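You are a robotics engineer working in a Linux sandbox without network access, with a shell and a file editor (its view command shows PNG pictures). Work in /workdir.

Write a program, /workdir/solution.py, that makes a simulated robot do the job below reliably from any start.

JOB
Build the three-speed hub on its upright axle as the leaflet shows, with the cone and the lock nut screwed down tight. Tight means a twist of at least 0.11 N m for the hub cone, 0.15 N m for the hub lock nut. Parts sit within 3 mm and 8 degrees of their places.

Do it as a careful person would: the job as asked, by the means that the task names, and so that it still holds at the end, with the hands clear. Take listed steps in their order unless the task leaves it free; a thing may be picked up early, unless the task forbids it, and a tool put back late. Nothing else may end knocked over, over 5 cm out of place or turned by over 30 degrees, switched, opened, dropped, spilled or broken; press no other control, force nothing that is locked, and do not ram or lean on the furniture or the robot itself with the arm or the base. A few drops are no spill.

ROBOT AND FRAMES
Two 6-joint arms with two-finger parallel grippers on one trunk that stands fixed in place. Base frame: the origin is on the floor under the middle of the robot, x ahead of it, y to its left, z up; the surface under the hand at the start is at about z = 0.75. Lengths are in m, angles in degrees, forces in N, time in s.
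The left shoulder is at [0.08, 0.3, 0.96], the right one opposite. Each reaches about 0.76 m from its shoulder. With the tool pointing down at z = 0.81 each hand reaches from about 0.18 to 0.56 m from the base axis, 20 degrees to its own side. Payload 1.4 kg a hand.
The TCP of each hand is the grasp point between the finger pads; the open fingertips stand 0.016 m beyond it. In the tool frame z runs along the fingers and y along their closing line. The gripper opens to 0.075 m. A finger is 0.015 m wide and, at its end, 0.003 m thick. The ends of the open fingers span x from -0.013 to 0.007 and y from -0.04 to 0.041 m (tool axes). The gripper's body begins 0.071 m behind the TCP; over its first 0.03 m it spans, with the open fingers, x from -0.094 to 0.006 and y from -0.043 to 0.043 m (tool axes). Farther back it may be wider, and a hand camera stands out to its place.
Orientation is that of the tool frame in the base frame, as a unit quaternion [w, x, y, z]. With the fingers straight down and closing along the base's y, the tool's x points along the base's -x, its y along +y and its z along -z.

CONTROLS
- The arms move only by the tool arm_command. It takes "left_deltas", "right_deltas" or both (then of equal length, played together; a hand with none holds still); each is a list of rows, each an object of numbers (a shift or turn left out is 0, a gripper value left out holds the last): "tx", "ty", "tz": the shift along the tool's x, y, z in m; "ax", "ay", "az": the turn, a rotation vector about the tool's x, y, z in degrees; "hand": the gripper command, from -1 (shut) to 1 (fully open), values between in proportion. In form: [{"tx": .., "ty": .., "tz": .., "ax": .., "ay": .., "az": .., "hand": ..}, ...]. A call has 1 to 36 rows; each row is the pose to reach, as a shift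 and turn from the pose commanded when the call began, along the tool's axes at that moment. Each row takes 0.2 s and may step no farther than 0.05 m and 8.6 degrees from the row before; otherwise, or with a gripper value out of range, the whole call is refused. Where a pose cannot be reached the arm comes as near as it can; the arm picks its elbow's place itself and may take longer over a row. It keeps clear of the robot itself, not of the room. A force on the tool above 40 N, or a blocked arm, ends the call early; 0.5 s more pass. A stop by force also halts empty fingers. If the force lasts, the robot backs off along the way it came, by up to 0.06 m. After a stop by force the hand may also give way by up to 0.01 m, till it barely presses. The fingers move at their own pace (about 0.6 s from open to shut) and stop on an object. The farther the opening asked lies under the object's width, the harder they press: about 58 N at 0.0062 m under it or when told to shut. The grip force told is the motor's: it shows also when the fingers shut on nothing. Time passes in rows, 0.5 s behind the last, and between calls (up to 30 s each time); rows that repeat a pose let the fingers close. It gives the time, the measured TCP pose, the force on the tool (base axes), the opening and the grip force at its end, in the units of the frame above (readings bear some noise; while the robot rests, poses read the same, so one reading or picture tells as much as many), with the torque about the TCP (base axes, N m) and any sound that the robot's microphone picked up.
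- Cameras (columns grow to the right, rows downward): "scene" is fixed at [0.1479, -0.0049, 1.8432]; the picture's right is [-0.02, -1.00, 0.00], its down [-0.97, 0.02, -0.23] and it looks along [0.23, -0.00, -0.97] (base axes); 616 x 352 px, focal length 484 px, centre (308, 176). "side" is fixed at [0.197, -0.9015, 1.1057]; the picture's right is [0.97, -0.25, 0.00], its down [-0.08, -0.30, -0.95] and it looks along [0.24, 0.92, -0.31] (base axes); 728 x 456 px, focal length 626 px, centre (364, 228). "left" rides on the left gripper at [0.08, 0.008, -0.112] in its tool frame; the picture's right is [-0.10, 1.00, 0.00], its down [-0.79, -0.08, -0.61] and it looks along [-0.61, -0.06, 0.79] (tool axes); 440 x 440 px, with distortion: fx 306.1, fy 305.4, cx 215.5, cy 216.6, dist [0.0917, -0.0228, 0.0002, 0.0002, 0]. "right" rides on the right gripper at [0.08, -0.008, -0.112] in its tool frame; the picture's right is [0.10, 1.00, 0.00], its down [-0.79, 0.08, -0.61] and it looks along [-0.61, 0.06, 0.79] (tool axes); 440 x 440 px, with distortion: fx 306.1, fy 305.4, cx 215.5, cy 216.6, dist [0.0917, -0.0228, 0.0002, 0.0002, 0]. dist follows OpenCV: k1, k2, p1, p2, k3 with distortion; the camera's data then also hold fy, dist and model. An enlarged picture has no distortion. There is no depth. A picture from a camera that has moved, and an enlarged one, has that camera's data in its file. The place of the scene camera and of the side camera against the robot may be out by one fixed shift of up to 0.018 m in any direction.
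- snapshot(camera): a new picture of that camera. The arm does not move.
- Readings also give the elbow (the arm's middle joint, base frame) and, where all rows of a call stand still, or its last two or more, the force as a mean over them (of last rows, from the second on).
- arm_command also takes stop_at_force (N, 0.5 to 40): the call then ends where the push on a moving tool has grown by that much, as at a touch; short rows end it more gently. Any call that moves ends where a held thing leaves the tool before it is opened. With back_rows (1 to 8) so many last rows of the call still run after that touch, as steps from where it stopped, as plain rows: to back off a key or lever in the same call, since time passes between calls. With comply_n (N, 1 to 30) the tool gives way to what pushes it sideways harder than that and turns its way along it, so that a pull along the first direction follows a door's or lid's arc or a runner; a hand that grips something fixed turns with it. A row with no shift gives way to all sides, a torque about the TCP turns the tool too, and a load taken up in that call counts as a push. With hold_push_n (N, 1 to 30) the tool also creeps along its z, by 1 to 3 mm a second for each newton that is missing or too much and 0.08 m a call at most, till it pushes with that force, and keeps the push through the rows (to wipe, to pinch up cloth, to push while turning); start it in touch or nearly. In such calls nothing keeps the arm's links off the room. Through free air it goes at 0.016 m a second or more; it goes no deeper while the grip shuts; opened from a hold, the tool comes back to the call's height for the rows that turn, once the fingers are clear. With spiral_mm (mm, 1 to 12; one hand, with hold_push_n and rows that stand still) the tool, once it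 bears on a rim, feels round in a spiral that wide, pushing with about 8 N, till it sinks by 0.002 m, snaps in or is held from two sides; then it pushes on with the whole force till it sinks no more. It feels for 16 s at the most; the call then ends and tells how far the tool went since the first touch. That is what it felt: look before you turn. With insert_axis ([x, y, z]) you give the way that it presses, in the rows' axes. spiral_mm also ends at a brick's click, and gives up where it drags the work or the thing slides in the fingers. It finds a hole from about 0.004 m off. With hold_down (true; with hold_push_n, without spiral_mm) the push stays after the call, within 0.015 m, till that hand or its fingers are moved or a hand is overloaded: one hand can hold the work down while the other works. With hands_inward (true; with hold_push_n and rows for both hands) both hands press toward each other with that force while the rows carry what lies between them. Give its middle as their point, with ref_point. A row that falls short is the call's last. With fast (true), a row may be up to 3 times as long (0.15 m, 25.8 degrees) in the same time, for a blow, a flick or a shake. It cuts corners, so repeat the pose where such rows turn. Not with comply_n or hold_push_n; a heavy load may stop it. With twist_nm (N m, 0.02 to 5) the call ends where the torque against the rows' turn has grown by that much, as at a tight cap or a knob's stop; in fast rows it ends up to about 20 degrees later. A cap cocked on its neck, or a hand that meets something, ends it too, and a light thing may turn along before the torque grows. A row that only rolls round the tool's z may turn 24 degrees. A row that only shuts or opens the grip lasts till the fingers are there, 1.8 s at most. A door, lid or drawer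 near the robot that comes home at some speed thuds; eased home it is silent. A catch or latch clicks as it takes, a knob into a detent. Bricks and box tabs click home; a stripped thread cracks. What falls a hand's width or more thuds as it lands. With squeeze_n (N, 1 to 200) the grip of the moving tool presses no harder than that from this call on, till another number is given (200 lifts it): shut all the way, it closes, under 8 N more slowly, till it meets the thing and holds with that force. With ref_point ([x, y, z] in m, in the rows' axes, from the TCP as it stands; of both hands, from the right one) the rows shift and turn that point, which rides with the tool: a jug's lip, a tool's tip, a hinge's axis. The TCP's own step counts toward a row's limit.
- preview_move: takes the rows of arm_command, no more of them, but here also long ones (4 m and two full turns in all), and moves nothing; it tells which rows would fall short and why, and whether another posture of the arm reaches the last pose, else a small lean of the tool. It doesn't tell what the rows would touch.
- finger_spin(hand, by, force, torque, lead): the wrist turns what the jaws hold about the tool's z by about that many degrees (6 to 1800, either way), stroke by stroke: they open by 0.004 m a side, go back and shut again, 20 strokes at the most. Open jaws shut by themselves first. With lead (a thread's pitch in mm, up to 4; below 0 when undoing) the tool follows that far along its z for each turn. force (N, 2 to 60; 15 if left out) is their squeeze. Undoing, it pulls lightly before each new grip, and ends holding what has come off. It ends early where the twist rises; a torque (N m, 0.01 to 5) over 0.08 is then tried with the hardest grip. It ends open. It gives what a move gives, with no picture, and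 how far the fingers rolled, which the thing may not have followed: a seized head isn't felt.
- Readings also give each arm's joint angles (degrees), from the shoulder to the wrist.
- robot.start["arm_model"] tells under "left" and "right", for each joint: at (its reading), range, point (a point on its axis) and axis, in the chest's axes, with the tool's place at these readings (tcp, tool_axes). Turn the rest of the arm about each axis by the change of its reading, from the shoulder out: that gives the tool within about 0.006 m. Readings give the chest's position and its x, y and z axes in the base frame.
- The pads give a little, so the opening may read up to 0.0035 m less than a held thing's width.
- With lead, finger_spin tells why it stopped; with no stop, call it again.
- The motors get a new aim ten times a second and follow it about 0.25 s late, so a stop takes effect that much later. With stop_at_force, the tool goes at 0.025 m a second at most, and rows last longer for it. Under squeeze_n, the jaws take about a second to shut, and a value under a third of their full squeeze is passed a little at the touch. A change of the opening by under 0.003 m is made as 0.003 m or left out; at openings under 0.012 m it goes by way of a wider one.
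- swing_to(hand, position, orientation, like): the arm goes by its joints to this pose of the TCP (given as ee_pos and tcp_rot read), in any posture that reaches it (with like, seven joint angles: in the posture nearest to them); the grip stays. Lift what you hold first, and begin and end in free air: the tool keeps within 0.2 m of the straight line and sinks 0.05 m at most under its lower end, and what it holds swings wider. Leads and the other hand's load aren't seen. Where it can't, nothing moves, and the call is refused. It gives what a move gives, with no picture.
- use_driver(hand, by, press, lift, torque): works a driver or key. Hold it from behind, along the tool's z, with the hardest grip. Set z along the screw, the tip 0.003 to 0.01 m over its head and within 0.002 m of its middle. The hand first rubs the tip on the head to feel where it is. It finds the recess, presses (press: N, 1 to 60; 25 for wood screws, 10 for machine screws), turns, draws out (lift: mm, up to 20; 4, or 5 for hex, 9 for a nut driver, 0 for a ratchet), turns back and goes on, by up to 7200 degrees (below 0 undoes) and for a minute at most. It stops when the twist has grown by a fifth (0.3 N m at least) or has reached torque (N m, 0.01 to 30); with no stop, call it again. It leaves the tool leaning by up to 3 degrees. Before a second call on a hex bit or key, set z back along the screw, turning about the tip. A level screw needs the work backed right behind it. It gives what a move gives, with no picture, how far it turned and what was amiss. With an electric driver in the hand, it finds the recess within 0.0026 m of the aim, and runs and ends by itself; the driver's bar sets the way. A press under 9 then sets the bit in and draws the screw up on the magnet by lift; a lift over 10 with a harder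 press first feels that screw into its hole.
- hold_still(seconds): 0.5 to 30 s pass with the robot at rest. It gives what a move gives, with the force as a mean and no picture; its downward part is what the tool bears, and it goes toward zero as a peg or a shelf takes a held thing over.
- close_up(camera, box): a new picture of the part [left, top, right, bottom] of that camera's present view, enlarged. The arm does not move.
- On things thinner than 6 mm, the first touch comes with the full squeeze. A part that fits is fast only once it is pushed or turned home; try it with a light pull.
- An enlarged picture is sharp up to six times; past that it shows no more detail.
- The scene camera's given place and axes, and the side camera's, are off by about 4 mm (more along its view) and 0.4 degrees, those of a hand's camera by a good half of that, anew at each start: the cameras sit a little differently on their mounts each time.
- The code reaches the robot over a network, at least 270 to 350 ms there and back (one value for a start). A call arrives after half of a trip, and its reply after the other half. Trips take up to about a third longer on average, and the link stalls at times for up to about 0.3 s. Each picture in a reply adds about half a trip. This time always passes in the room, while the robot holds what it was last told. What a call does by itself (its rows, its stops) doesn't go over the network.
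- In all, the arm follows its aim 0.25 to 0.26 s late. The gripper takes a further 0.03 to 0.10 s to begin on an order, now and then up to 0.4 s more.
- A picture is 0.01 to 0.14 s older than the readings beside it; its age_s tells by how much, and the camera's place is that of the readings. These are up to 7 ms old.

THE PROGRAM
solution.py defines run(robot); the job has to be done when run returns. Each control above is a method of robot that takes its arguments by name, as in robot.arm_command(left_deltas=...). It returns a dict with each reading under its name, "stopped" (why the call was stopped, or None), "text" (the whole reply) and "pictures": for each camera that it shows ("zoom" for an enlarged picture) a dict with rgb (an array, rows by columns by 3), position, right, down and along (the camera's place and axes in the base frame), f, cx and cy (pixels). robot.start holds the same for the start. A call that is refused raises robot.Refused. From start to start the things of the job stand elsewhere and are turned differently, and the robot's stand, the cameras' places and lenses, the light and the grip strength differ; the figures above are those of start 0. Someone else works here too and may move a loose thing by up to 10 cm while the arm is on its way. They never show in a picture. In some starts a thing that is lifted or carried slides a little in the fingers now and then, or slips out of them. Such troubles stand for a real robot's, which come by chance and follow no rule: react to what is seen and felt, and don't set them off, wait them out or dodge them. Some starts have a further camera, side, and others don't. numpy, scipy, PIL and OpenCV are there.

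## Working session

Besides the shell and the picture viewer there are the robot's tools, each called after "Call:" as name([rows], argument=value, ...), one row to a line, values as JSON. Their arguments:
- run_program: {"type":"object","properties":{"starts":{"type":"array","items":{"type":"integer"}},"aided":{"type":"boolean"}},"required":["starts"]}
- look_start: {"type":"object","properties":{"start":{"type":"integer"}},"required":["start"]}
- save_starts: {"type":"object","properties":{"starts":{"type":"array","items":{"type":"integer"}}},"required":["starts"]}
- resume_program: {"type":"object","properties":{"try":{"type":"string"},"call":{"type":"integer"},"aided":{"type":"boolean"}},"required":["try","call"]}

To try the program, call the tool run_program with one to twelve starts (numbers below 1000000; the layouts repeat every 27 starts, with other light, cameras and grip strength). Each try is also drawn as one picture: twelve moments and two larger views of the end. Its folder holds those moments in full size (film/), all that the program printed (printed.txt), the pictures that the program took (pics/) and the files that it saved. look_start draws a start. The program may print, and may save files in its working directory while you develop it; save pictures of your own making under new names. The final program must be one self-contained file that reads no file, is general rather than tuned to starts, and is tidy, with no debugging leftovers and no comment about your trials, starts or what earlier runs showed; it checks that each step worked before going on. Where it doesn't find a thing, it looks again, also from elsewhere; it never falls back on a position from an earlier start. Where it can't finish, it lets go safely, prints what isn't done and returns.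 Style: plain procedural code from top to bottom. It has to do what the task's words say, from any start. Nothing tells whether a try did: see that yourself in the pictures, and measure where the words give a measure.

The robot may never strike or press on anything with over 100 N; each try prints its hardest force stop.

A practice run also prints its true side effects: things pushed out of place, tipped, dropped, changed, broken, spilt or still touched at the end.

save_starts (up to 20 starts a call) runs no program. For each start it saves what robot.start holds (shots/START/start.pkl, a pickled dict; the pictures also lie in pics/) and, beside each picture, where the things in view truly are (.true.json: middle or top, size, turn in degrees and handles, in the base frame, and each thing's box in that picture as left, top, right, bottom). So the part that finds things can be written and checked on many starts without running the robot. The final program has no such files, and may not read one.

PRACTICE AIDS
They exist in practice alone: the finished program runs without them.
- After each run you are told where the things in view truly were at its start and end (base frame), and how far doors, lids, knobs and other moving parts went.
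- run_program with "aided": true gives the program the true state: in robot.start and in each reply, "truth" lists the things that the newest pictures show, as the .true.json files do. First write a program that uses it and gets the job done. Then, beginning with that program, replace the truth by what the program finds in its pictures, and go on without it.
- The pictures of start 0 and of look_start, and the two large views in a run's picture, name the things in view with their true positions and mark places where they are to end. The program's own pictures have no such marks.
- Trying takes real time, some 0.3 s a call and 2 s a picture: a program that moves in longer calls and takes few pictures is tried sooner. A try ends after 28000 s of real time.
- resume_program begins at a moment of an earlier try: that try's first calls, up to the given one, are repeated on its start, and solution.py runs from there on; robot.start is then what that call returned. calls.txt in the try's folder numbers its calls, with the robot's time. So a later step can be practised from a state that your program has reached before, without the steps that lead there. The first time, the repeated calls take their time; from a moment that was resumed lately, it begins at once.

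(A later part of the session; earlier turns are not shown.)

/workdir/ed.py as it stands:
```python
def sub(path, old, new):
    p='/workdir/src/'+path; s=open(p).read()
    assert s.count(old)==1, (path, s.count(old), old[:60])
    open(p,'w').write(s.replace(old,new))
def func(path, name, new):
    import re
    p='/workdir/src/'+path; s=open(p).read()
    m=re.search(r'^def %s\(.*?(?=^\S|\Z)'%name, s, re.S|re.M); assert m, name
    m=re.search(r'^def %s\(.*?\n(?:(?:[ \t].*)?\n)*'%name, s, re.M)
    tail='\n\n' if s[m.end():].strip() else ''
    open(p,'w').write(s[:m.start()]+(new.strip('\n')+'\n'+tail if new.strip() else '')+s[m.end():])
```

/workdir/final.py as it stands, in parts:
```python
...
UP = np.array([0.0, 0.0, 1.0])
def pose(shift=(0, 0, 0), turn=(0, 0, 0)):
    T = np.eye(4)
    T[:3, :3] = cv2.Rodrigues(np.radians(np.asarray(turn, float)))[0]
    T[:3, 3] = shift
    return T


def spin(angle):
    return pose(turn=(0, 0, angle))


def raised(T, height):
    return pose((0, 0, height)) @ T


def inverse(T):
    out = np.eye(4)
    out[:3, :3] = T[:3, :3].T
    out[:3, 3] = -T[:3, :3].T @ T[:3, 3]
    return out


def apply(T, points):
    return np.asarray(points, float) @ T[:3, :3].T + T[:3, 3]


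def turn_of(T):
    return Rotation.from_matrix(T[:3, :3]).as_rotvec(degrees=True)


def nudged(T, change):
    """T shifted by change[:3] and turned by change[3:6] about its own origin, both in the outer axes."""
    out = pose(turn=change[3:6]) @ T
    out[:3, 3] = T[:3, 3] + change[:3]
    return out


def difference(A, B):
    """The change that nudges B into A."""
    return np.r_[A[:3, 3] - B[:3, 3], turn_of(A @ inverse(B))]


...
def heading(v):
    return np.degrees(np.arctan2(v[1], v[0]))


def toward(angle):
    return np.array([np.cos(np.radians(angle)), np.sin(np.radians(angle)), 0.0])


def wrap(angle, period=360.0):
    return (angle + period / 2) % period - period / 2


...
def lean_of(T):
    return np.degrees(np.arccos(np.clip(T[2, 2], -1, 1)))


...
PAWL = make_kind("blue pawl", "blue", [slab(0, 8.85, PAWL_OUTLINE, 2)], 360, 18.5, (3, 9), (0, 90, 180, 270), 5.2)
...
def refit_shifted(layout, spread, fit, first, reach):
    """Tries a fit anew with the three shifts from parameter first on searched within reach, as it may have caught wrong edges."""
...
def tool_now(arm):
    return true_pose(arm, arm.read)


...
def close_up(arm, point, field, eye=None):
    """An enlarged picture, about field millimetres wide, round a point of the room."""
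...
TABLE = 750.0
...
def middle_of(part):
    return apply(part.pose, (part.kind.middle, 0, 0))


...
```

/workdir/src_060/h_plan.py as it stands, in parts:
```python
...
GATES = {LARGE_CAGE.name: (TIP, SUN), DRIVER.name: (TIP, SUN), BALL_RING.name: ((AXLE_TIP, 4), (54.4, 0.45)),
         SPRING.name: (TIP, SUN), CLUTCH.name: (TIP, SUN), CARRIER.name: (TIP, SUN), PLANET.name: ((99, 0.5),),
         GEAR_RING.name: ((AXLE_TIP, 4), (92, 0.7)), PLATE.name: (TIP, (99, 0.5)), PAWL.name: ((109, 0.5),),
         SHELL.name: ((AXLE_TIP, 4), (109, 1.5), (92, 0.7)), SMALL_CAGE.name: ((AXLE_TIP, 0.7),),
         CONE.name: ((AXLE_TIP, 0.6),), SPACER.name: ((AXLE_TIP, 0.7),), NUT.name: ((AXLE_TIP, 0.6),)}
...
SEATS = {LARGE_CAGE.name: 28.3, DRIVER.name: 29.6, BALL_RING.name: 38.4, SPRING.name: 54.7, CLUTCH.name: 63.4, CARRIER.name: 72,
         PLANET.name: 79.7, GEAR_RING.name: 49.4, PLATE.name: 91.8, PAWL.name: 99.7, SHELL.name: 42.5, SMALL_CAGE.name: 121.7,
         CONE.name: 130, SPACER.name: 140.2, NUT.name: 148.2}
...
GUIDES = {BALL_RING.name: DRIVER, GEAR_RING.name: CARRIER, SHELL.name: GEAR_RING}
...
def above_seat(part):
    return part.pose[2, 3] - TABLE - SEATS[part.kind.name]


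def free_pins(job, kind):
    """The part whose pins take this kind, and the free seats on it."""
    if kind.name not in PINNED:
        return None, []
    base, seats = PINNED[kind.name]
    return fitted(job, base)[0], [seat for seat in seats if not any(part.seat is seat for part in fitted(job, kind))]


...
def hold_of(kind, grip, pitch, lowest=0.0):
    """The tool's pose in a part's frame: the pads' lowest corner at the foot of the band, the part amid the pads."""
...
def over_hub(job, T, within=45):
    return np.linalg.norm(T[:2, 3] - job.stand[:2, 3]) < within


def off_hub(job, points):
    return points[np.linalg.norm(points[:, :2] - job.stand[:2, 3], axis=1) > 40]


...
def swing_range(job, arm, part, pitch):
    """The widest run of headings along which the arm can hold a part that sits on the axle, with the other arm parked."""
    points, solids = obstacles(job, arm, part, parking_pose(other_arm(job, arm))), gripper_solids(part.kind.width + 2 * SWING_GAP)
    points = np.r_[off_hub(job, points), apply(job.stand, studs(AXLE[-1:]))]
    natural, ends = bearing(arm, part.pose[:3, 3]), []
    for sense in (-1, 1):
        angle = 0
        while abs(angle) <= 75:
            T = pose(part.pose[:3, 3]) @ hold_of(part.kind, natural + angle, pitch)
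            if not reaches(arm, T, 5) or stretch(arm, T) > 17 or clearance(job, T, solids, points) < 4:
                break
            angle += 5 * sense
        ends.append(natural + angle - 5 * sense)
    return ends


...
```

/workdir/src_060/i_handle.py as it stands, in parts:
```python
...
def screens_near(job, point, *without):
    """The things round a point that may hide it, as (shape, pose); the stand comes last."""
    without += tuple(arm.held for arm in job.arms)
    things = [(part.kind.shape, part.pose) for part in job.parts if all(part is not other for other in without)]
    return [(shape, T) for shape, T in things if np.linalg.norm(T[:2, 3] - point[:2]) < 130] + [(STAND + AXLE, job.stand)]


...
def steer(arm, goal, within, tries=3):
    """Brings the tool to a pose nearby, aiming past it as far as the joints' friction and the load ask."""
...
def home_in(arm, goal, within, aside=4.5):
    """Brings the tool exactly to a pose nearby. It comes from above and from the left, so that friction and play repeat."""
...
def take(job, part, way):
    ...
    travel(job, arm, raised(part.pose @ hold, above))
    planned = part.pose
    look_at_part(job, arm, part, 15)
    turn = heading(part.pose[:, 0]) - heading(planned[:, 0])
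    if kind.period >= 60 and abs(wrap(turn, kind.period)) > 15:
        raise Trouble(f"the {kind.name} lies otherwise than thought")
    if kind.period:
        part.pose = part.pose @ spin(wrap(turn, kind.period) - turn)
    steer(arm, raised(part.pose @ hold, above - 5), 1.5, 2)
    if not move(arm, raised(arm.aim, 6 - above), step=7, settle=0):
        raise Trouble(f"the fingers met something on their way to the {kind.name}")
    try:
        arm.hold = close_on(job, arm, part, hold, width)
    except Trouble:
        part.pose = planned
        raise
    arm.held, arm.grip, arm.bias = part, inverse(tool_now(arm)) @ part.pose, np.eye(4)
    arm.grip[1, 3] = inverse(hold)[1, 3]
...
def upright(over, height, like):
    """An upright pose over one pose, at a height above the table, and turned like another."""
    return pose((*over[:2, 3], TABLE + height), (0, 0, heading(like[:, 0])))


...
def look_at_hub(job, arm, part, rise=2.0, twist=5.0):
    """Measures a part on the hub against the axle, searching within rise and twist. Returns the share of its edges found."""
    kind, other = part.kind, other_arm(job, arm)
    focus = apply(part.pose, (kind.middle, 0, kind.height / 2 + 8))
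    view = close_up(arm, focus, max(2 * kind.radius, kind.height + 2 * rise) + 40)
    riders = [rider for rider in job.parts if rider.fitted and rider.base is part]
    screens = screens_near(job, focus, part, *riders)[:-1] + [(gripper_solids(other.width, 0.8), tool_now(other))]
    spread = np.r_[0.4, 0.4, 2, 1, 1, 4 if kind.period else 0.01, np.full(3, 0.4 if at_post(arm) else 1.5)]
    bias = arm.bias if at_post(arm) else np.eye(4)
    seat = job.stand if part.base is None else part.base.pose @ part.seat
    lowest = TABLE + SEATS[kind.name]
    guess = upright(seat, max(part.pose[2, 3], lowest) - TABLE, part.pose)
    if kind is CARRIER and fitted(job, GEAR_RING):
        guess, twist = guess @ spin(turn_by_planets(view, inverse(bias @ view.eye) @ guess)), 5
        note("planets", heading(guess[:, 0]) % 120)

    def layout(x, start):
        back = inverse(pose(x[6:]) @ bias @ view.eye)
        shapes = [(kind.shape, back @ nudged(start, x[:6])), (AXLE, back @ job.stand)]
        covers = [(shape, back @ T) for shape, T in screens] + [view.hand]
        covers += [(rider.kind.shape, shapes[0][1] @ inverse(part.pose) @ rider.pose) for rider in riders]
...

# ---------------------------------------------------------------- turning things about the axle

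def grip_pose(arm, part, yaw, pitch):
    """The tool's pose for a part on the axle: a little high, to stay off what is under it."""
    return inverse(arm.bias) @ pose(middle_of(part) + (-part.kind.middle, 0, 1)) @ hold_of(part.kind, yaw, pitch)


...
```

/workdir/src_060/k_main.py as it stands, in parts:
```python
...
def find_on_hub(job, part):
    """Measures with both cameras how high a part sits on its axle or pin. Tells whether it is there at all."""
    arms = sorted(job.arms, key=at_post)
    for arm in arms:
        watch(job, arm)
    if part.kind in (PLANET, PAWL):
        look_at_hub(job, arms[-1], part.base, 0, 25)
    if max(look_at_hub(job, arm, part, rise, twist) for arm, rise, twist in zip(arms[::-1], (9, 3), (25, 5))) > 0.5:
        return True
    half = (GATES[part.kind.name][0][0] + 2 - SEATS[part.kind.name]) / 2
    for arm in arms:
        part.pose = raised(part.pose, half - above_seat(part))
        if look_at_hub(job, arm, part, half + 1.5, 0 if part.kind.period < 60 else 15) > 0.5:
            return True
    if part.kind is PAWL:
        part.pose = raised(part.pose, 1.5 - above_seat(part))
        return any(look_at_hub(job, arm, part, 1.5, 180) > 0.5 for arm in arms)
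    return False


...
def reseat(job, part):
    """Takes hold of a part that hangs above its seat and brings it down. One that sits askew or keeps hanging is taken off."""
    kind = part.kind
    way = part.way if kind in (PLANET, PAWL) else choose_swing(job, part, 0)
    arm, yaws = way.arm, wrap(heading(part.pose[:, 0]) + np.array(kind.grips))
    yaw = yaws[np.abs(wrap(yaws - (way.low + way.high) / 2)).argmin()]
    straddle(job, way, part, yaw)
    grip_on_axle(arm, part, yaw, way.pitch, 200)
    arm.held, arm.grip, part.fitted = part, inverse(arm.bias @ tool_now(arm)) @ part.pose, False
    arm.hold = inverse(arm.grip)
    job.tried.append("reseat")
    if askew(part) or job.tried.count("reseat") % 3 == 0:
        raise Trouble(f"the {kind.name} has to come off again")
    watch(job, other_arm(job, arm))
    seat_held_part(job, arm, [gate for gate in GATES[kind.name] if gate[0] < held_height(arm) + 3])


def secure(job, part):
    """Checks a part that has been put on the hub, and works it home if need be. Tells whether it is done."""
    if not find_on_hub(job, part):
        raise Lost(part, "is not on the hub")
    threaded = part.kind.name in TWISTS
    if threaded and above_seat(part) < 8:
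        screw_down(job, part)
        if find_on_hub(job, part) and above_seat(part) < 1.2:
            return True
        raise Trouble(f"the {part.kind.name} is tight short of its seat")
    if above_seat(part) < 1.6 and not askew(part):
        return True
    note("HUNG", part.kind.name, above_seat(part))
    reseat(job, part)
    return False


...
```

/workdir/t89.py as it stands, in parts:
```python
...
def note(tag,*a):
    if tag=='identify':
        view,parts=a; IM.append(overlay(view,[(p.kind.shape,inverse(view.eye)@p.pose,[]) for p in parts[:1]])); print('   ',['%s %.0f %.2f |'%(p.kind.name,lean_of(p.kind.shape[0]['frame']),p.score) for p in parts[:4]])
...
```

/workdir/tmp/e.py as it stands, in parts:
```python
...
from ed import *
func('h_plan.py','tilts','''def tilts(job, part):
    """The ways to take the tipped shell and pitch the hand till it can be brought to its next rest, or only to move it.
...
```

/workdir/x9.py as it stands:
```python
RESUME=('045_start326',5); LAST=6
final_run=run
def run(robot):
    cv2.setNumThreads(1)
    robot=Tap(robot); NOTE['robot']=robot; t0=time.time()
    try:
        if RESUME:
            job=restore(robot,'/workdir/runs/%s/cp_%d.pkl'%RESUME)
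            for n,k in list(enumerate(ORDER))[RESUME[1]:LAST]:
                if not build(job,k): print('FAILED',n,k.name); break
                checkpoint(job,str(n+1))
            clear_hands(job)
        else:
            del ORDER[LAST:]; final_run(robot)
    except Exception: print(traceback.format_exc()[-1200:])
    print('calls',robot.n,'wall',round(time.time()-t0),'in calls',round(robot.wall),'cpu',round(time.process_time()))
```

View /workdir/m.png

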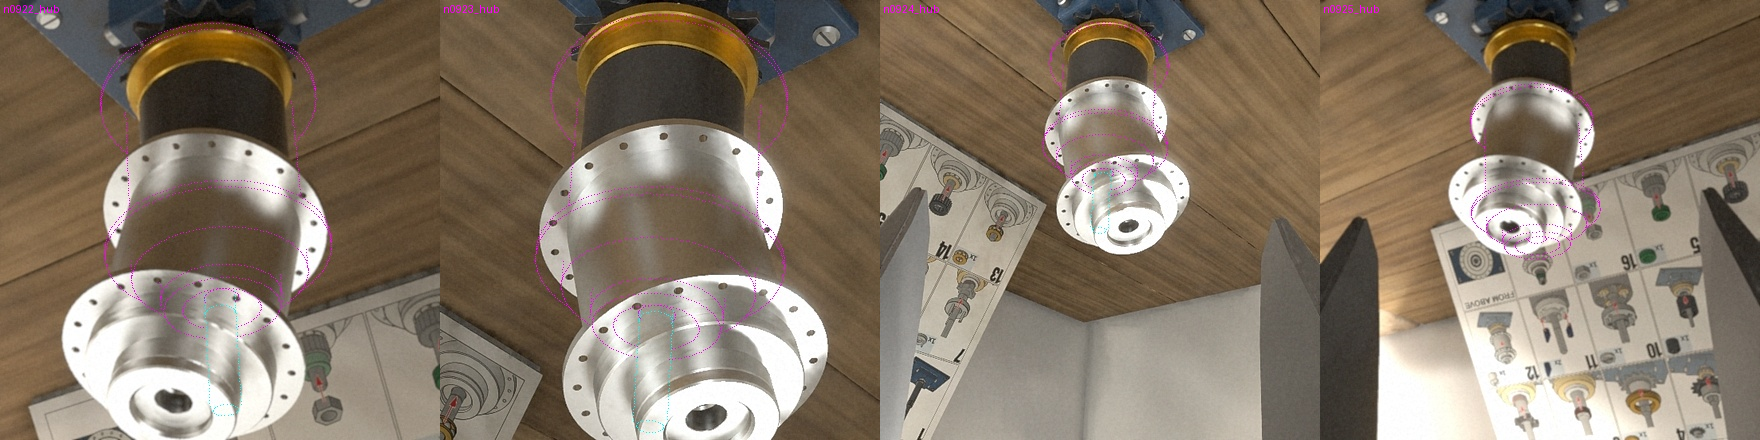

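```bash
cd /workdir; cat src/c_vision.py; grep -n "^def " src/a_geom.py src/d_arm.py | cut -c1-150
```

```text
# ---------------------------------------------------------------- pictures

NARROWING = (1.0, 0.5, 0.25, 0.12)


def make_view(picture):
    """A picture without distortion, with its lens, its stated pose and its colour gradients."""
    rgb, f, centre = picture["rgb"], picture["f"], np.array([picture["cx"], picture["cy"]]) - 0.5
    if "dist" in picture:
        lens = np.array([[f, 0, centre[0]], [0, picture["fy"], centre[1]], [0, 0, 1]])
        plain = np.array([[f, 0, centre[0]], [0, f, centre[1]], [0, 0, 1]])
        maps = cv2.initUndistortRectifyMap(lens, np.asarray(picture["dist"], float), None, plain, rgb.shape[1::-1], cv2.CV_32FC1)
        rgb = cv2.remap(rgb, *maps, cv2.INTER_LINEAR, borderMode=cv2.BORDER_REPLICATE)
    stated = np.eye(4)
    stated[:3, :3] = Rotation.from_matrix(np.c_[picture["right"], picture["down"], picture["along"]]).as_matrix()
    stated[:3, 3] = np.asarray(picture["position"]) * 1000
    tone = np.log(cv2.GaussianBlur(rgb.astype(np.float32), (0, 0), 0.9) + 20)
    grey = tone.mean(2, keepdims=True)
    tone = grey + 2.0 * (tone - grey)
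    slopes = [cv2.Sobel(tone, cv2.CV_32F, *d, ksize=3) / 8 for d in ((1, 0), (0, 1))]
    tensor = np.dstack([(slopes[0] * slopes[0]).mean(2), (slopes[0] * slopes[1]).mean(2), (slopes[1] * slopes[1]).mean(2)])
    return SimpleNamespace(rgb=rgb, f=f, centre=centre, stated=stated, tensor=tensor)


def to_pixels(view, points):
    """Pixels of points given in the camera's frame."""
    return points[..., :2] / np.maximum(points[..., 2:], 1.0) * view.f + view.centre


def to_rays(view, pixels):
    flat = (np.asarray(pixels, float) - view.centre) / view.f
    return np.concatenate([flat, np.ones(flat.shape[:-1] + (1,))], -1)


def sample(image, pixels):
    pixels = pixels.astype(np.float32)
    return cv2.remap(image, pixels[..., 0], pixels[..., 1], cv2.INTER_LINEAR, borderValue=0)


def edge_strength(view, pixels, normals):
    """0 to 1: how clearly an edge runs across the normals at the pixels (points by samples)."""
    xx, xy, yy = np.moveaxis(sample(view.tensor, pixels), -1, 0)
    nx, ny = normals[:, :1].astype(np.float32), normals[:, 1:].astype(np.float32)
    across = xx * nx * nx + 2 * xy * nx * ny + yy * ny * ny
    return np.sqrt(np.maximum(across - 3 * (xx + yy - across), 0))


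def covered(screen, points, eye):
    """Which points are out of sight behind a screen: a shape, or a tuple of convex solids."""
    if isinstance(screen, tuple):
        return np.any([behind(solid, points, eye) for solid in screen], 0)
    return hidden(screen, points, eye)


def visible_edges(view, shape, T, screens=(), gap=3.0):
    """Edge points of a shape at pose T (camera frame) that are in the picture and behind none of the screens."""
    eye = inverse(T)[:3, 3]
    depth = max(apply(T, (0, 0, (shape[0]["low"] + shape[-1]["high"]) / 2))[2], 50)
    points, directions = edge_points(shape, eye, gap * depth / view.f)
    pixels = to_pixels(view, apply(T, points))
    keep = ((pixels > 3) & (pixels < np.array(view.rgb.shape[1::-1]) - 4)).all(1)
    points, directions = points[keep], directions[keep]
    for screen, S in ((shape, T),) + tuple(screens):
        keep = ~covered(screen, apply(inverse(S) @ T, points), inverse(S)[:3, 3])
        points, directions = points[keep], directions[keep]
    return points, directions


def trace(view, T, points, directions):
    """Pixels and unit normals of edge points."""
    pixels = to_pixels(view, apply(T, points))
    along = unit(to_pixels(view, apply(T, points + 0.01 * directions)) - pixels)
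    return pixels, np.c_[-along[:, 1], along[:, 0]]


def shift_scores(view, pixels, normals, reach):
    """How well edge points lie on edges when shifted on a square grid from -reach to reach pixels; and the grid's line."""
    keep = np.linspace(0, len(pixels) - 1, min(len(pixels), 300)).astype(int)
    grid = np.linspace(-reach, reach, 2 * int(np.clip(reach, 1, 24)) + 1)
    soft = SimpleNamespace(tensor=cv2.GaussianBlur(view.tensor, (0, 0), 0.6 * (grid[1] - grid[0])))
    strength = edge_strength(soft, pixels[keep, None] + np.stack(np.meshgrid(grid, grid), -1).reshape(-1, 2), normals[keep])
    return (strength / (strength + 0.02)).mean(0).reshape(len(grid), -1), grid


def peaks(score, most):
    """The indices of an array's highest local maxima."""
    tops = np.argwhere(score == ndimage.maximum_filter(score, 5))
    return tops[np.argsort(-score[tuple(tops.T)])[:most]]


def best_shifts(view, pixels, normals, reach, most):
    """The shifts in the picture, within reach pixels, that lay the edge points best on edges."""
    score, grid = shift_scores(view, pixels, normals, reach)
    return grid[peaks(score * (1 - 0.1 * (grid ** 2 + grid[:, None] ** 2) / reach ** 2), most)[:, ::-1]]


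def edge_score(view, shape, T, screens=()):
    """0 to 1: how well a shape at pose T (camera frame) lies near edges."""
    points, directions = visible_edges(view, shape, T, screens, 6)
    if len(points) < 5:
        return 0.0
    return edge_offsets(view, *trace(view, T, points, directions), max(1.0, 0.6 * view.f / T[2, 3]))[1].mean()


def edge_offsets(view, pixels, normals, width):
    """For each point: how far along its normal the edges within about width pixels lie, and how clear they are."""
    along = np.arange(-np.ceil(2.5 * width) - 1, np.ceil(2.5 * width) + 1.1, 0.5)
    strength = edge_strength(view, pixels[:, None] + along[:, None] * normals[:, None], normals)
    left, mid, right = strength[:, :-2], strength[:, 1:-1], strength[:, 2:]
    peak = (mid > left) & (mid >= right)
    place = along[1:-1] + 0.25 * (right - left) / np.maximum(2 * mid - left - right, 1e-6) * peak
    weight = peak * mid ** 2 / (mid ** 2 + 0.02 ** 2) * np.exp(-0.5 * (place / width) ** 2)
    total = weight.sum(1) + 1e-9
    return (weight * place).sum(1) / total, np.minimum(total, 1)


def fit_edges(layout, spread, start=None, widths=NARROWING):
    """Fits parameters so that shapes lie on the edges of pictures.

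    layout(x) lists (view, shape, pose in the camera's frame, screens); spread is how far each parameter may be
    from zero; widths are the millimetres within which edges count, stage by stage.
    Returns the parameters, their covariance, and for each entry the share of its edges that was found.
    """
    spread = np.asarray(spread, float)
    x = np.zeros(len(spread)) if start is None else np.array(start, float)
    for stage, window in enumerate(widths):
        if stage < 2:
            edges = [visible_edges(*entry) for entry in layout(x)]
        for _ in range(4):
            entries = layout(x)
            moved = [layout(x + step) for step in np.eye(len(x)) * 1e-3]
            information, pull, found = np.diag(spread ** -2.0), -x / spread ** 2, []
            for k, ((view, _, T, _), (points, directions)) in enumerate(zip(entries, edges)):
                if len(points) < 5:
                    found.append(0.0)
                    continue
                pixels, normals = trace(view, T, points, directions)
                width = max(1.0, window * view.f / apply(T, points.mean(0))[2])
                offsets, weight = edge_offsets(view, pixels, normals, width)
                shifts = np.array([to_pixels(view, apply(other[k][2], points)) - pixels for other in moved])
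                slope = (shifts * normals).sum(2) * 1e3
                found.append(weight.mean())
                weight = weight * 0.5 / width ** 2
                information += (slope * weight) @ slope.T
                pull += (slope * weight) @ offsets
            x = x + np.linalg.solve(information, pull)
    return x, np.linalg.inv(information), found



def refit_shifted(layout, spread, fit, first, reach):
    """Tries a fit anew with the three shifts from parameter first on searched within reach, as it may have caught wrong edges."""
    x, line = fit[0], np.linspace(-reach, reach, 25)
    moves = np.stack(np.meshgrid(line, line, line, indexing="ij"), -1)
    moved, total, trust = [layout(x + step) for step in np.eye(len(x))[first:first + 3]], np.zeros(moves.shape[:3]), []
    for k, (view, shape, T, screens) in enumerate(layout(x)):
        points, directions = visible_edges(view, shape, T, screens)
        trust.append(min(len(points) / 90, 1) ** 2)
        if len(points) >= 10 and not np.allclose(moved[0][k][2], T):
            middle = points.mean(0)
            slope = np.array([to_pixels(view, apply(other[k][2], middle)) for other in moved]) - to_pixels(view, apply(T, middle))
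            score, grid = shift_scores(view, *trace(view, T, points, directions), reach * view.f / apply(T, middle)[2])
            cells = np.moveaxis((moves @ slope - grid[0]) / (grid[1] - grid[0]), -1, 0)[::-1]
            total += trust[k] * ndimage.map_coordinates(score, cells, order=1)
    for move in line[peaks(total * (1 - 0.1 * (moves ** 2).sum(-1) / reach ** 2), 2)]:
        if np.linalg.norm(move) > 0.9:
            other = fit_edges(layout, spread, x + move @ np.eye(len(x))[first:first + 3])
            fit = other if np.dot(trust, other[2]) > np.dot(trust, fit[2]) + 0.04 else fit
    return fit


def locate(views, shape, guess, spread, reach=0.0, screens=(), widths=NARROWING, bare=False, tries=1):
    """Fits a shape's pose in the room to views from one camera. Returns the pose and the share of its edges found.

    spread is how far the guess may be out (three shifts, three turns), reach how many millimetres to search round it.
    screens are other things, as (shape, pose in the room); unless bare, the camera's own gripper hides things too.
    With several tries, the guess itself is the first of them, and each is also fitted narrowly, which keeps it off nearby edges.
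    """
    seen = [(view, inverse(view.eye)) for view in views]
    covers = [[(other, back @ T) for other, T in screens] + ([] if bare else [view.hand]) for view, back in seen]
    spread, starts = np.asarray(spread, float), [] if reach and tries == 1 else [np.zeros(6)]
    if reach:
        view, back = seen[0]
        points, directions = visible_edges(view, shape, back @ guess, covers[0])
        if len(points) < 10:
            return guess, 0.0
        middle = apply(guess, points.mean(0))
        slope = (to_pixels(view, apply(back, middle + np.diag(spread[:3]))) - to_pixels(view, apply(back, middle))).T
        within = reach * view.f / apply(back, middle)[2]
        shifts = best_shifts(view, *trace(view, back @ guess, points, directions), within, tries - len(starts))
        starts += [np.r_[spread[:3] * np.linalg.lstsq(slope, shift, rcond=None)[0], 0, 0, 0] for shift in shifts]

    def layout(x):
        return [(view, shape, back @ nudged(guess, x), cover) for (view, back), cover in zip(seen, covers)]

    plans = [(start, widths) for start in starts[:2]] + [(start, widths[1:]) for start in starts if tries > 1]
    fits = [fit_edges(layout, spread, *plan) for plan in plans]
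    x, _, found = max(fits, key=lambda fit: np.mean(fit[2]) - 0.01 * np.linalg.norm(fit[0] / spread))
    return nudged(guess, x), float(np.mean(found))


def tints(view, blur=1.0):
    """For each pixel: log red over green, log green over blue, and log green."""
    tone = np.log(cv2.GaussianBlur(view.rgb.astype(np.float32), (0, 0), blur) + 6)
    return np.dstack([tone[..., 0] - tone[..., 1], tone[..., 1] - tone[..., 2], tone[..., 1]])


def on_level(view, pixels, height):
    """Where the rays through pixels meet a level plane."""
    rays = to_rays(view, pixels) @ view.eye[:3, :3].T
    return view.eye[:3, 3] + rays * (height - view.eye[2, 3]) / np.minimum(rays[..., 2:], -1e-3)
src/a_geom.py:36:def pose(shift=(0, 0, 0), turn=(0, 0, 0)):
src/a_geom.py:43:def spin(angle):
src/a_geom.py:47:def raised(T, height):
src/a_geom.py:51:def inverse(T):
src/a_geom.py:58:def apply(T, points):
src/a_geom.py:62:def turn_of(T):
src/a_geom.py:66:def nudged(T, change):
src/a_geom.py:73:def difference(A, B):
src/a_geom.py:78:def unit(v):
src/a_geom.py:82:def heading(v):
src/a_geom.py:86:def toward(angle):
src/a_geom.py:90:def wrap(angle, period=360.0):
src/a_geom.py:94:def yaw_of(T):
src/a_geom.py:99:def lean_of(T):
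src/a_geom.py:105:def circle(radius, at=(0, 0), corners=64):
src/a_geom.py:110:def oblong(half_x, half_y, at=(0, 0)):
src/a_geom.py:114:def toothed(count, profile):
src/a_geom.py:119:def slab(low, high, outline, *holes, edges="tbs"):
src/a_geom.py:130:def along_loop(loop, spacing):
src/a_geom.py:140:def studs(shape):
src/a_geom.py:149:def edge_points(shape, eye, spacing):
src/a_geom.py:172:def hidden(shape, points, eye):
src/a_geom.py:198:def convex(corners):
src/a_geom.py:203:def box(xs, ys, zs):
src/a_geom.py:207:def prism(radius, low, high):
src/a_geom.py:211:def distance_to(solid, points):
src/a_geom.py:216:def behind(solid, points, eye):
src/d_arm.py:11:def tool_pose(place, yaw, pitch):
src/d_arm.py:16:def pitch_of(T):
src/d_arm.py:20:def make_arm(robot, side):
src/d_arm.py:38:def forward(arm, joints):
src/d_arm.py:52:def room_left(arm, joints):
src/d_arm.py:57:def solve_joints(arm, T, joints=None):
src/d_arm.py:72:def bend(arm, joints, flaws):
src/d_arm.py:79:def end_flaws(arm, flaws):
src/d_arm.py:83:def flawed_pose(arm, joints, flaws):
src/d_arm.py:88:def true_pose(arm, read):
src/d_arm.py:92:def command_for(arm, T, near=None):
src/d_arm.py:100:def reaches(arm, T, margin=3.0):
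src/d_arm.py:104:def stretch(arm, T):
src/d_arm.py:109:def bearing(arm, point):
src/d_arm.py:113:def extent(arm, point):
src/d_arm.py:117:def take_readings(arm, reply):
src/d_arm.py:124:def check_load(arm):
src/d_arm.py:131:def tool_now(arm):
src/d_arm.py:135:def between(arm, A, B, step=30.0, turn=6.0):
src/d_arm.py:146:def row_to(arm, command):
src/d_arm.py:151:def follow(arm, poses, opening=None, **options):
src/d_arm.py:173:def meets_body(arm, T):
src/d_arm.py:184:def move(arm, goal, step=20.0, settle=2, **options):
src/d_arm.py:188:def set_fingers(arm, opening, **options):
src/d_arm.py:192:def regain_command(arm):
src/d_arm.py:210:def placed(arm, picture):
src/d_arm.py:220:def snapshot(arm):
src/d_arm.py:224:def close_up(arm, point, field, eye=None):
src/d_arm.py:236:def viewpoint(arm, point, yaw, pitch, distance, rise=-0.3):
```

```bash
cd /workdir; cat ed.py; grep -n "def middle_of" -A4 src/*.py; sed -n 60,104p src/a_geom.py; sed -n 8,18p src/d_arm.py;  sed -n 117,240p src/d_arm.py; grep -n "part.base.pose @ part.seat" src/*.py
```

```text
def sub(path, old, new):
    p='/workdir/src/'+path; s=open(p).read()
    assert s.count(old)==1, (path, s.count(old), old[:60])
    open(p,'w').write(s.replace(old,new))
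def func(path, name, new):
    import re
    p='/workdir/src/'+path; s=open(p).read()
    m=re.search(r'^def %s\(.*?(?=^\S|\Z)'%name, s, re.S|re.M); assert m, name
    m=re.search(r'^def %s\(.*?\n(?:(?:[ \t].*)?\n)*'%name, s, re.M)
    tail='\n\n' if s[m.end():].strip() else ''
    open(p,'w').write(s[:m.start()]+(new.strip('\n')+'\n'+tail if new.strip() else '')+s[m.end():])
src/g_search.py:197:def middle_of(part):
src/g_search.py-198-    return apply(part.pose, (part.kind.middle, 0, 0))
src/g_search.py-199-
src/g_search.py-200-
src/g_search.py-201-def cut_off(view, part):


def turn_of(T):
    return Rotation.from_matrix(T[:3, :3]).as_rotvec(degrees=True)


def nudged(T, change):
    """T shifted by change[:3] and turned by change[3:6] about its own origin, both in the outer axes."""
    out = pose(turn=change[3:6]) @ T
    out[:3, 3] = T[:3, 3] + change[:3]
    return out


def difference(A, B):
    """The change that nudges B into A."""
    return np.r_[A[:3, 3] - B[:3, 3], turn_of(A @ inverse(B))]


def unit(v):
    return v / np.maximum(np.linalg.norm(v, axis=-1, keepdims=True), 1e-9)


def heading(v):
    return np.degrees(np.arctan2(v[1], v[0]))


def toward(angle):
    return np.array([np.cos(np.radians(angle)), np.sin(np.radians(angle)), 0.0])


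def wrap(angle, period=360.0):
    return (angle + period / 2) % period - period / 2


def yaw_of(T):
    """The heading of a frame whose y axis is level."""
    return wrap(heading(T[:3, 1]) - 90)


def lean_of(T):
    return np.degrees(np.arccos(np.clip(T[2, 2], -1, 1)))


# ---------------------------------------------------------------- shapes: stacks of extruded outlines

SAG = np.array([(0, 1.6, 1.5, 0, 0, 0), (0, 0, 0, 4.4, 4.4, 0)]) / 1000  # degrees per mm of lever: arm, wrist


def tool_pose(place, yaw, pitch):
    """The fingers close level and point down, leaning by pitch toward the heading yaw."""
    return pose(place) @ spin(yaw) @ pose(turn=(0, 180 - pitch, 0))


def pitch_of(T):
    return np.degrees(np.arctan2(T[:3, 2] @ toward(yaw_of(T)), -T[2, 2]))

def take_readings(arm, reply):
    w, x, y, z = reply[arm.side + "_tcp_rot"]
    arm.read = pose(np.multiply(reply[arm.side + "_ee_pos"], 1000), Rotation.from_quat([x, y, z, w]).as_rotvec(degrees=True))
    arm.width = reply[arm.side + "_width"] * 1000
    arm.reply = reply


def check_load(arm):
    if arm.held and "left the tool" in (arm.reply["stopped"] or ""):
        part, arm.held = arm.held, None
        part.pose = tool_now(arm) @ arm.grip
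        raise Lost(part, "slipped out of the fingers")


def tool_now(arm):
    return true_pose(arm, arm.read)


def between(arm, A, B, step=30.0, turn=6.0):
    """Poses from A (left out) to B, on an arc round the arm's base."""
    base = pose(arm.points[0])
    angles = bearing(arm, A[:3, 3]), bearing(arm, B[:3, 3])
    first, last = (spin(-angle) @ inverse(base) @ T for angle, T in zip(angles, (A, B)))
    change, swing = difference(last, first), angles[1] - angles[0]
    length = np.hypot(np.linalg.norm(change[:3]), np.radians(swing) * max(extent(arm, A[:3, 3]), extent(arm, B[:3, 3])))
    count = int(np.ceil(max(length / step, (np.linalg.norm(change[3:]) + abs(swing)) / turn, 1)))
    return [base @ spin(angles[0] + swing * share) @ nudged(first, change * share) for share in np.arange(1, count + 1) / count]


def row_to(arm, command):
    step = inverse(arm.command) @ command
    return dict(zip(("tx", "ty", "tz", "ax", "ay", "az"), np.r_[step[:3, 3] / 1000, turn_of(step)].tolist()))


def follow(arm, poses, opening=None, **options):
    """Runs the tool through true poses, a row each. Tells whether it got to the end unstopped."""
    joints, fingers = None, {} if opening is None else {"hand": float(np.clip(2 * opening / WIDEST - 1, -1, 1))}
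    for first in range(0, len(poses), 36):
        rows = []
        for T in poses[first:first + 36]:
            command, joints, _ = command_for(arm, T, joints)
            rows.append({**row_to(arm, command), **fingers})
        try:
            reply = arm.robot.arm_command(**{arm.side + "_deltas": rows}, **options)
        except arm.robot.Refused as refusal:
            raise Trouble(f"the {arm.side} arm refused a move: {refusal}") from refusal
        take_readings(arm, reply)
        arm.opening = arm.opening if opening is None else opening
        if reply["stopped"] or "out of reach" in reply["text"]:
            arm.command, arm.aim, arm.adrift = arm.read, tool_now(arm), True
            check_load(arm)
            return False
        arm.command, arm.aim = command, T
    return True


def meets_body(arm, T):
    """Asks the robot whether its own body would keep the arm from coming down to a pose, with a little to spare."""
    poses = between(arm, arm.aim, raised(T, 130), 120, 30) + [pose((-4, 0, -3)) @ T]
    try:
        text = arm.robot.preview_move(**{arm.side + "_deltas": [row_to(arm, command_for(arm, S)[0]) for S in poses]})["text"]
    except arm.robot.Refused:
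        return False
    note("preview", arm.side, T[:3, 3], yaw_of(T), pitch_of(T), len(poses), text[:150])
    return text.split(" (")[0].endswith(f" {len(poses)}") and "other arm" not in text


def move(arm, goal, step=20.0, settle=2, **options):
    return follow(arm, between(arm, arm.aim, goal, step) + [goal] * settle, **options)


def set_fingers(arm, opening, **options):
    follow(arm, [arm.aim] * 2, opening, **options)


def regain_command(arm):
    """Makes the commanded pose known exactly by naming it outright. For free air only."""
    for aim in (arm.aim, raised(tool_now(arm), 6)):
        command = command_for(arm, aim)[0]
        x, y, z, w = Rotation.from_matrix(command[:3, :3]).as_quat().tolist()
        try:
            reply = arm.robot.swing_to(hand=arm.side, position=(command[:3, 3] / 1000).tolist(), orientation=[w, x, y, z],
                                       like=list(arm.reply[arm.side + "_joint angles"]))
        except arm.robot.Refused:
            continue
        take_readings(arm, reply)
        arm.adrift = bool(arm.reply["stopped"])
        arm.command, arm.aim = (arm.read, tool_now(arm)) if arm.adrift else (command, aim)
        return check_load(arm)


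# ---------------------------------------------------------------- the hand cameras

def placed(arm, picture):
    """A view that knows the tool's and the camera's true poses."""
    view = make_view(picture)
    view.arm, view.read = arm, view.stated @ inverse(arm.stated_mount)
    view.tool = true_pose(arm, view.read)
    view.eye = view.tool @ arm.mount
    view.hand = (gripper_solids(arm.width, 0.8), inverse(arm.mount))
    return view


def snapshot(arm):
    return placed(arm, arm.robot.snapshot(camera=arm.side)["pictures"][arm.side])


def close_up(arm, point, field, eye=None):
    """An enlarged picture, about field millimetres wide, round a point of the room."""
    lens = arm.robot.start["pictures"][arm.side]
    size = lens["rgb"].shape[0]
    x, y, depth = apply(inverse(tool_now(arm) @ arm.mount if eye is None else eye), point)
    half = np.clip(field / 2 * lens["f"] / max(depth, 50), size / 12, size / 2)
    middle = np.array([x, y]) / max(depth, 50)
    middle = middle * (1 + lens["dist"][0] * (middle @ middle)) * lens["f"] + (lens["cx"], lens["cy"])
    middle = np.clip(middle, half, size - half)
    return placed(arm, arm.robot.close_up(camera=arm.side, box=np.r_[middle - half, middle + half].tolist())["pictures"]["zoom"])


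def viewpoint(arm, point, yaw, pitch, distance, rise=-0.3):
    """The tool pose from which the camera sees a point at that distance; rise is its place in the picture's height."""
    T = tool_pose((0, 0, 0), yaw, pitch)
    return pose(point - apply(T @ arm.mount, unit(np.array([0, rise, 1.0])) * distance)) @ T
src/i_handle.py:405:        seat = seat if part.base is None else part.base.pose @ part.seat
src/i_handle.py:475:    seat = job.stand if part.base is None else part.base.pose @ part.seat
src/k_main.py:108:    return part.kind is PAWL and abs(wrap(heading(part.pose[:, 0]) - heading((part.base.pose @ part.seat)[:, 0]))) > 12
src/k_main.py:204:        part.pose, part.fitted = job.stand if part.base is None else part.base.pose @ part.seat, True
```

```bash
cd /workdir; cp -r src src_061; cat > e7.py <<'E'
from ed import *
sub('h_plan.py','''def free_pins(job, kind):''','''def seat_of(job, part):
    """A pose on the axle or pin that takes a part."""
    return job.stand if part.base is None else part.base.pose @ part.seat


def free_pins(job, kind):''')
sub('h_plan.py','''def off_hub(job, points):''','''def perched(job, part):
    """Tells whether a part with a wide bore rests on the hub leaning or off the axle's line."""
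    return part.kind.name in GUIDES and (lean_of(part.pose) > 5 or not over_hub(job, part.pose, 3))


def footing(part):
    """The unturned frame in which a part on the hub is taken. It leans only where the part clearly does."""
    lean = turn_of(part.pose @ spin(-heading(part.pose[:, 0])))
    return pose(middle_of(part) - (part.kind.middle, 0, 0), lean * (lean_of(part.pose) > 5))


def off_hub(job, points):''')
sub('h_plan.py','T = pose(part.pose[:3, 3]) @ hold_of(part.kind, natural + angle, pitch)','T = footing(part) @ hold_of(part.kind, natural + angle, pitch)')
sub('i_handle.py','inverse(arm.bias) @ pose(middle_of(part) + (-part.kind.middle, 0, 1)) @ hold_of(part.kind, yaw, pitch)','inverse(arm.bias) @ raised(footing(part), 1) @ hold_of(part.kind, yaw, pitch)')
sub('i_handle.py','''    seat = job.stand if part.base is None else part.base.pose @ part.seat
    lowest = TABLE + SEATS[kind.name]
    guess = upright(seat, max(part.pose[2, 3], lowest) - TABLE, part.pose)
''','''    lowest = TABLE + SEATS[kind.name]
    guess = part.pose if perched(job, part) else upright(seat_of(job, part), max(part.pose[2, 3], lowest) - TABLE, part.pose)
''')
sub('i_handle.py','''# ---------------------------------------------------------------- turning things about the axle
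''','''def look_for_perch(job, part):
    """Looks with both watching cameras for a part that has come to rest on the hub leaning or aside. Tells whether it has."""
    kind, guess = part.kind, raised(job.stand, GATES[part.kind.name][-1][0])
    views = [close_up(arm, apply(guess, kind.height / 2 * UP), np.hypot(2 * kind.radius, kind.height) + 60) for arm in job.arms]
    screens, spread = screens_near(job, guess[:3, 3], part), np.array([12, 12, 12, 12, 12, 0.01])

    def layout(x):
        backs = [inverse(view.arm.bias @ view.eye) for view in views]
        return [(view, kind.shape, back @ nudged(guess, x), [(shape, back @ T) for shape, T in screens] + [view.hand])
                for view, back in zip(views, backs)]

    leans = [(0, 0)] + [(lean, angle) for lean in (10, 20, 30) for angle in range(0, 360, 30)]
    fits = [refit_shifted(layout, spread, (np.r_[0, 0, 0, lean * toward(angle)], None, [0, 0]), 0, 16) for lean, angle in leans]
    x, _, found = max(fits, key=lambda fit: min(fit[2]))
    note("measure", layout(x), x, np.array(found))
    if min(found) > 0.45:
        part.pose = nudged(guess, x)
    return min(found) > 0.45


# ---------------------------------------------------------------- turning things about the axle
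''')
sub('k_main.py','''        part.pose = raised(part.pose, half - above_seat(part))
''','''        part.pose = upright(seat_of(job, part), SEATS[part.kind.name] + half, part.pose)
''')
sub('k_main.py','''        return any(look_at_hub(job, arm, part, 1.5, 180) > 0.5 for arm in arms)
    return False
''','''        return any(look_at_hub(job, arm, part, 1.5, 180) > 0.5 for arm in arms)
    return part.kind.name in GUIDES and look_for_perch(job, part)
''')
func('k_main.py','askew','''
def askew(job, part):
    """Tells whether a part is perched on the hub, or is a pawl that has swung out from between its stops."""
    turn = wrap(heading(part.pose[:, 0]) - heading(seat_of(job, part)[:, 0]))
    return perched(job, part) or part.kind is PAWL and abs(turn) > 12
''')
sub('k_main.py','if askew(part) or job','if askew(job, part) or job')
sub('k_main.py','and not askew(part):','and not askew(job, part):')
sub('k_main.py','''        part.pose, part.fitted = job.stand if part.base is None else part.base.pose @ part.seat, True
        part.pose = raised(part.pose, -above_seat(part))
''','''        seat = seat_of(job, part)
        part.pose, part.fitted = upright(seat, SEATS[part.kind.name], seat), True
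''')
sub('i_handle.py','''    steer(arm, raised(part.pose @ hold, above - 5), 1.5, 2)
''','''    hover = raised(part.pose @ hold, above - 5)
    steer(arm, hover, 1.5, 2)
    if np.abs(difference(hover, tool_now(arm))[:3]).max() > 2.5:
        home_in(arm, hover, 1.5, 0)
''')
E
python3 e7.py; cat mk.sh; cat x8.py; sed -n 915,930p runs/061_start507/calls.txt; grep -n "CHECKPOINT" runs/061_start507/log.txt
```

```text
#!/bin/bash
cd /workdir; for f in src/*.py "$@"; do cat $f; echo; echo; done > solution.py
python3 chk.py
RESUME=None; LAST=18
final_run=run
def run(robot):
    cv2.setNumThreads(1)
    robot=Tap(robot); NOTE['robot']=robot; t0=time.time()
    try:
        if RESUME:
            job=restore(robot,'/workdir/runs/%s/cp_%d.pkl'%RESUME)
            for n,k in list(enumerate(ORDER))[RESUME[1]:LAST]:
                if not build(job,k): print('FAILED',n,k.name); break
                checkpoint(job,str(n+1))
            clear_hands(job)
        else:
            del ORDER[LAST:]; final_run(robot)
    except Exception: print(traceback.format_exc()[-1200:])
    print('calls',robot.n,'wall',round(time.time()-t0),'in calls',round(robot.wall),'cpu',round(time.process_time()))
915 1356.2 s swing_to
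916 1359.4 s arm_command
917 1361.3 s arm_command
918 1361.6 s close_up
919 1364.4 s arm_command
920 1365.6 s arm_command
921 1365.9 s close_up
922 1366.6 s close_up
923 1367.4 s close_up
924 1368.1 s close_up
925 1369.2 s close_up
926 1371.7 s arm_command
927 1373.6 s arm_command
928 1373.9 s snapshot
929 1374.6 s close_up
930 1381.6 s arm_command
61:CHECKPOINT 0 call 107 t 153.5
94:CHECKPOINT 1 call 160 t 232.4
128:CHECKPOINT 2 call 222 t 315.5
180:CHECKPOINT 3 call 310 t 442.6
209:CHECKPOINT 4 call 359 t 517.0
237:CHECKPOINT 5 call 408 t 587.5
269:CHECKPOINT 6 call 457 t 660.9
290:CHECKPOINT 7 call 491 t 710.6
321:CHECKPOINT 8 call 548 t 804.5
351:CHECKPOINT 9 call 607 t 898.4
386:CHECKPOINT 10 call 666 t 978.6
424:CHECKPOINT 11 call 720 t 1052.3
452:CHECKPOINT 12 call 773 t 1134.2
497:CHECKPOINT 13 call 867 t 1285.3
```

```bash
cd /workdir; python3 - <<'E'
from ed import *
sub('k_main.py','''        part.pose = raised(part.pose, -above_seat(part))


def fit_part''','''        part.pose = upright(seat_of(job, part), SEATS[part.kind.name], part.pose)


def fit_part''')
E
sed "s/^RESUME=None; LAST=18/RESUME=('061_start507',13); LAST=14/" x8.py > x9.py; ./mk.sh zdev.py x9.py
```

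```text
(no output)
```

Call:
resume_program(try="061_start507", call=867)

```text
start 507: the program ran to its end; ended at 1409 s after 73 calls; force stops 0; side effects: none; picture: runs/062_start507/film.png
truly, at the start (base frame, m): large hub ball cage middle [0.372, 0.281, 0.753], turned -174.0 degrees; sprocket driver middle [0.455, -0.041, 0.762], turned -85.0 degrees; brass ball ring middle [0.483, 0.526, 0.756], turned -15.0 degrees; red clutch spring middle [0.514, 0.109, 0.754], turned 60.0 degrees; sliding clutch middle [0.505, 0.406, 0.754], turned -121.0 degrees; planet carrier middle [0.445, 0.171, 0.764], turned -3.0 degrees; toothed gear ring middle [0.257, -0.173, 0.771], turned -115.0 degrees; pawl plate middle [0.367, 0.21, 0.759], turned 175.0 degrees; hub shell middle [0.552, -0.169, 0.792], turned 6.0 degrees; small hub ball cage middle [0.365, -0.158, 0.753], turned -39.0 degrees; green axle spacer middle [0.446, -0.173, 0.754], turned -59.0 degrees; planet gear middle [0.403, 0.459, 0.756], turned 4.0 degrees; planet gear middle [0.541, 0.454, 0.756], turned 106.0 degrees; planet gear middle [0.458, 0.271, 0.756], turned 68.0 degrees; blue pawl middle [0.555, 0.142, 0.755], turned 101.0 degrees; blue pawl middle [0.41, 0.266, 0.755], turned -9.0 degrees
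truly, at the end (base frame, m): large hub ball cage middle [0.445, 0.095, 0.782], turned -174.0 degrees; sprocket driver middle [0.445, 0.095, 0.793], turned -98.0 degrees; brass ball ring middle [0.445, 0.096, 0.795], turned -73.0 degrees; red clutch spring middle [0.445, 0.095, 0.81], turned 133.0 degrees; sliding clutch middle [0.445, 0.095, 0.819], turned 120.0 degrees; planet carrier middle [0.445, 0.095, 0.836], turned 15.0 degrees; toothed gear ring middle [0.445, 0.096, 0.822], turned -160.0 degrees; pawl plate middle [0.444, 0.095, 0.851], turned 15.0 degrees; hub shell middle [0.445, 0.095, 0.835], turned 33.0 degrees; small hub ball cage middle [0.365, -0.158, 0.753], turned -39.0 degrees; green axle spacer middle [0.446, -0.173, 0.754], turned -59.0 degrees; planet gear middle [0.435, 0.085, 0.837], turned 26.0 degrees; planet gear middle [0.458, 0.091, 0.837], turned -110.0 degrees; planet gear middle [0.441, 0.109, 0.837], turned 2.0 degrees; blue pawl middle [0.457, 0.104, 0.855], turned 19.0 degrees; blue pawl middle [0.431, 0.086, 0.855], turned -166.0 degrees
```

```bash
cd /workdir; cut -c1-200 runs/062_start507/log.txt | tail -42
```

```text
870 1294 look right hub shell 0.7 [1.61 -1.15 -0.85 -0.04 -0.33 -0.]
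872 1297 steer [4.1 -0.2 -7.] [-0. -0.4 1.2] [0.1 -0.4 0.8 0.2 -0.3 0.3]
874 1300 steer [-2.6 -1.4 -4.7] [-0.3 0.4 0.3] [-0.3 0.4 0.3 0. 0. 0.2]
875 1300 look right hub shell 0.74 [-0.11 -0.86 -0.11 -0.07 -0.23 -0.]
876 1302 width 36.5 52.2
   [call 878 arm_command] stopped=stopped in row 3 (right hand): the held thing left the tool; the commanded pose is now the measured one ['stopped in row 3 (right hand): the held thing left the tool;
Trouble: the hub shell slipped out of the fingers.
879 1307 adrift right True [-0.78 0.69 -4.3 -0.09 0.25 0.09]
886 1318 scan right [409. -299. 1001.] 12 [180. -380. 885. 590.] [array([768., 71., 750.])] 2098
887 1318 identify hub shell 0.66 | tipped hub shell 0.29 |
887 1318 FOUND hub shell [534.22 -162.6] 0.0 0.66
887 1318 identify 
887 1318 WAY hub shell right 50 20 4.0 27.02 4.38
890 1331 look right hub shell 0.72 [0.52 2.07 -0.87 -0.06 -0.3 0.]
892 1334 steer [-0.7 2.4 -8.5] [-0.7 0.7 -1.2] [0.4 0.2 0.6 -0. 0.1 -0.2]
896 1339 steer [1. -0.3 -0.2] [1. -0. 0.8] [0.9 -0. 1.3] [-1.4 0.1 -0.2 -0.1 0.2 -0.1]
897 1339 look right hub shell 0.72 [0.25 -0.82 0.22 -0.11 -0.24 -0.]
898 1341 width 36.5 51.7
901 1344 hand right hub shell 0.73 [3.2 1.57 -0.48 1.11 -2.51 -0.]
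901 1344 adrift right False [-13.67 -4.08 -22.7 -1.16 4.09 0.11]
906 1356 anchor left stand 0.71 [-0. -0.99 -0.16 0.01 0.04 -0.08]
907 1356 hand right hub shell 0.71 [3.13 1.2 -5.09 1.02 -2.39 0.]
909 1356 measure [-0.2 -0.1 -0. -0.1 0.1 0. -0.2 0.5 -0.6 0. -0.1 0.] [0.7 0. 0.66 0.66]
909 1356 line up [6.94 7.17 -7.94 1.15 -0.13 -0.]
911 1364 steer [1.3 -1.7 6.1] [-0.3 1.6 1.7] [-0.3 1.6 1.7 0.3 -0.5 0.2]
913 1364 measure [0. -0. -0. -0. 0. 0. -1.4 1.5 -1. 0. -0.1 -0.1] [0.69 0. 0.65 0.67]
913 1364 line up [1.73 1.13 2.16 0.27 -0.54 -0.]
915 1367 lower 155.9 [0.7 -0.2 158.8 -1.6] [0. -0.2 155.3 -2.]
917 1371 lower 116 [-0.5 -1.3 121.7 0.3] [-2.4 -0.5 115.7 -4.1]
919 1371 measure [0. -0. 0. 0. -0. 0. -1.7 1.4 -0.3 -0. -0.3 -0. 0.1 0.1 0. -0. -0.1 0.6] [0.68 0. 0. 0.71 0. 0.69]
919 1371 line up [4.31 2.11 -4.25 0.27 -0.5 -0.]
   [call 921 arm_command] stopped=stopped in row 7 (right hand): the held thing left the tool; the commanded pose is now the measured one ['stopped in row 7 (right hand): the held thing left the tool;
Trouble: the hub shell slipped out of the fingers.
921 1377 adrift right True [0. 0. 0. 0. 0. 0.]
929 1392 anchor right stand 0.8 [-1.13 -0.25 -0.13 -0.12 0.07 0.02]
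932 1397 anchor left stand 0.7 [-0.57 -1.47 -0.6 -0.06 0.05 -0.19]
933 1397 hub hub shell [-0.58 0.71 42.33 0.14 1.37] [0.5 -0.29 -0.53] [0.69 0.63]
934 1397 hub hub shell [-0.43 0.2 42.25 0.36 1.36] [0.1 0.18 -0.1] [0.72 0.75]
935 1397 hub hub shell [-0.57 0.67 42.4 0.13 1.36] [0.51 -0.35 -0.46] [0.69 0.62]
936 1397 hub hub shell [-0.44 0.22 42.21 0.35 1.36] [0.06 0.18 -0.13] [0.72 0.74]
CHECKPOINT 14 call 936 t 1396.6
calls 940 wall 106 in calls 93 cpu 15
```

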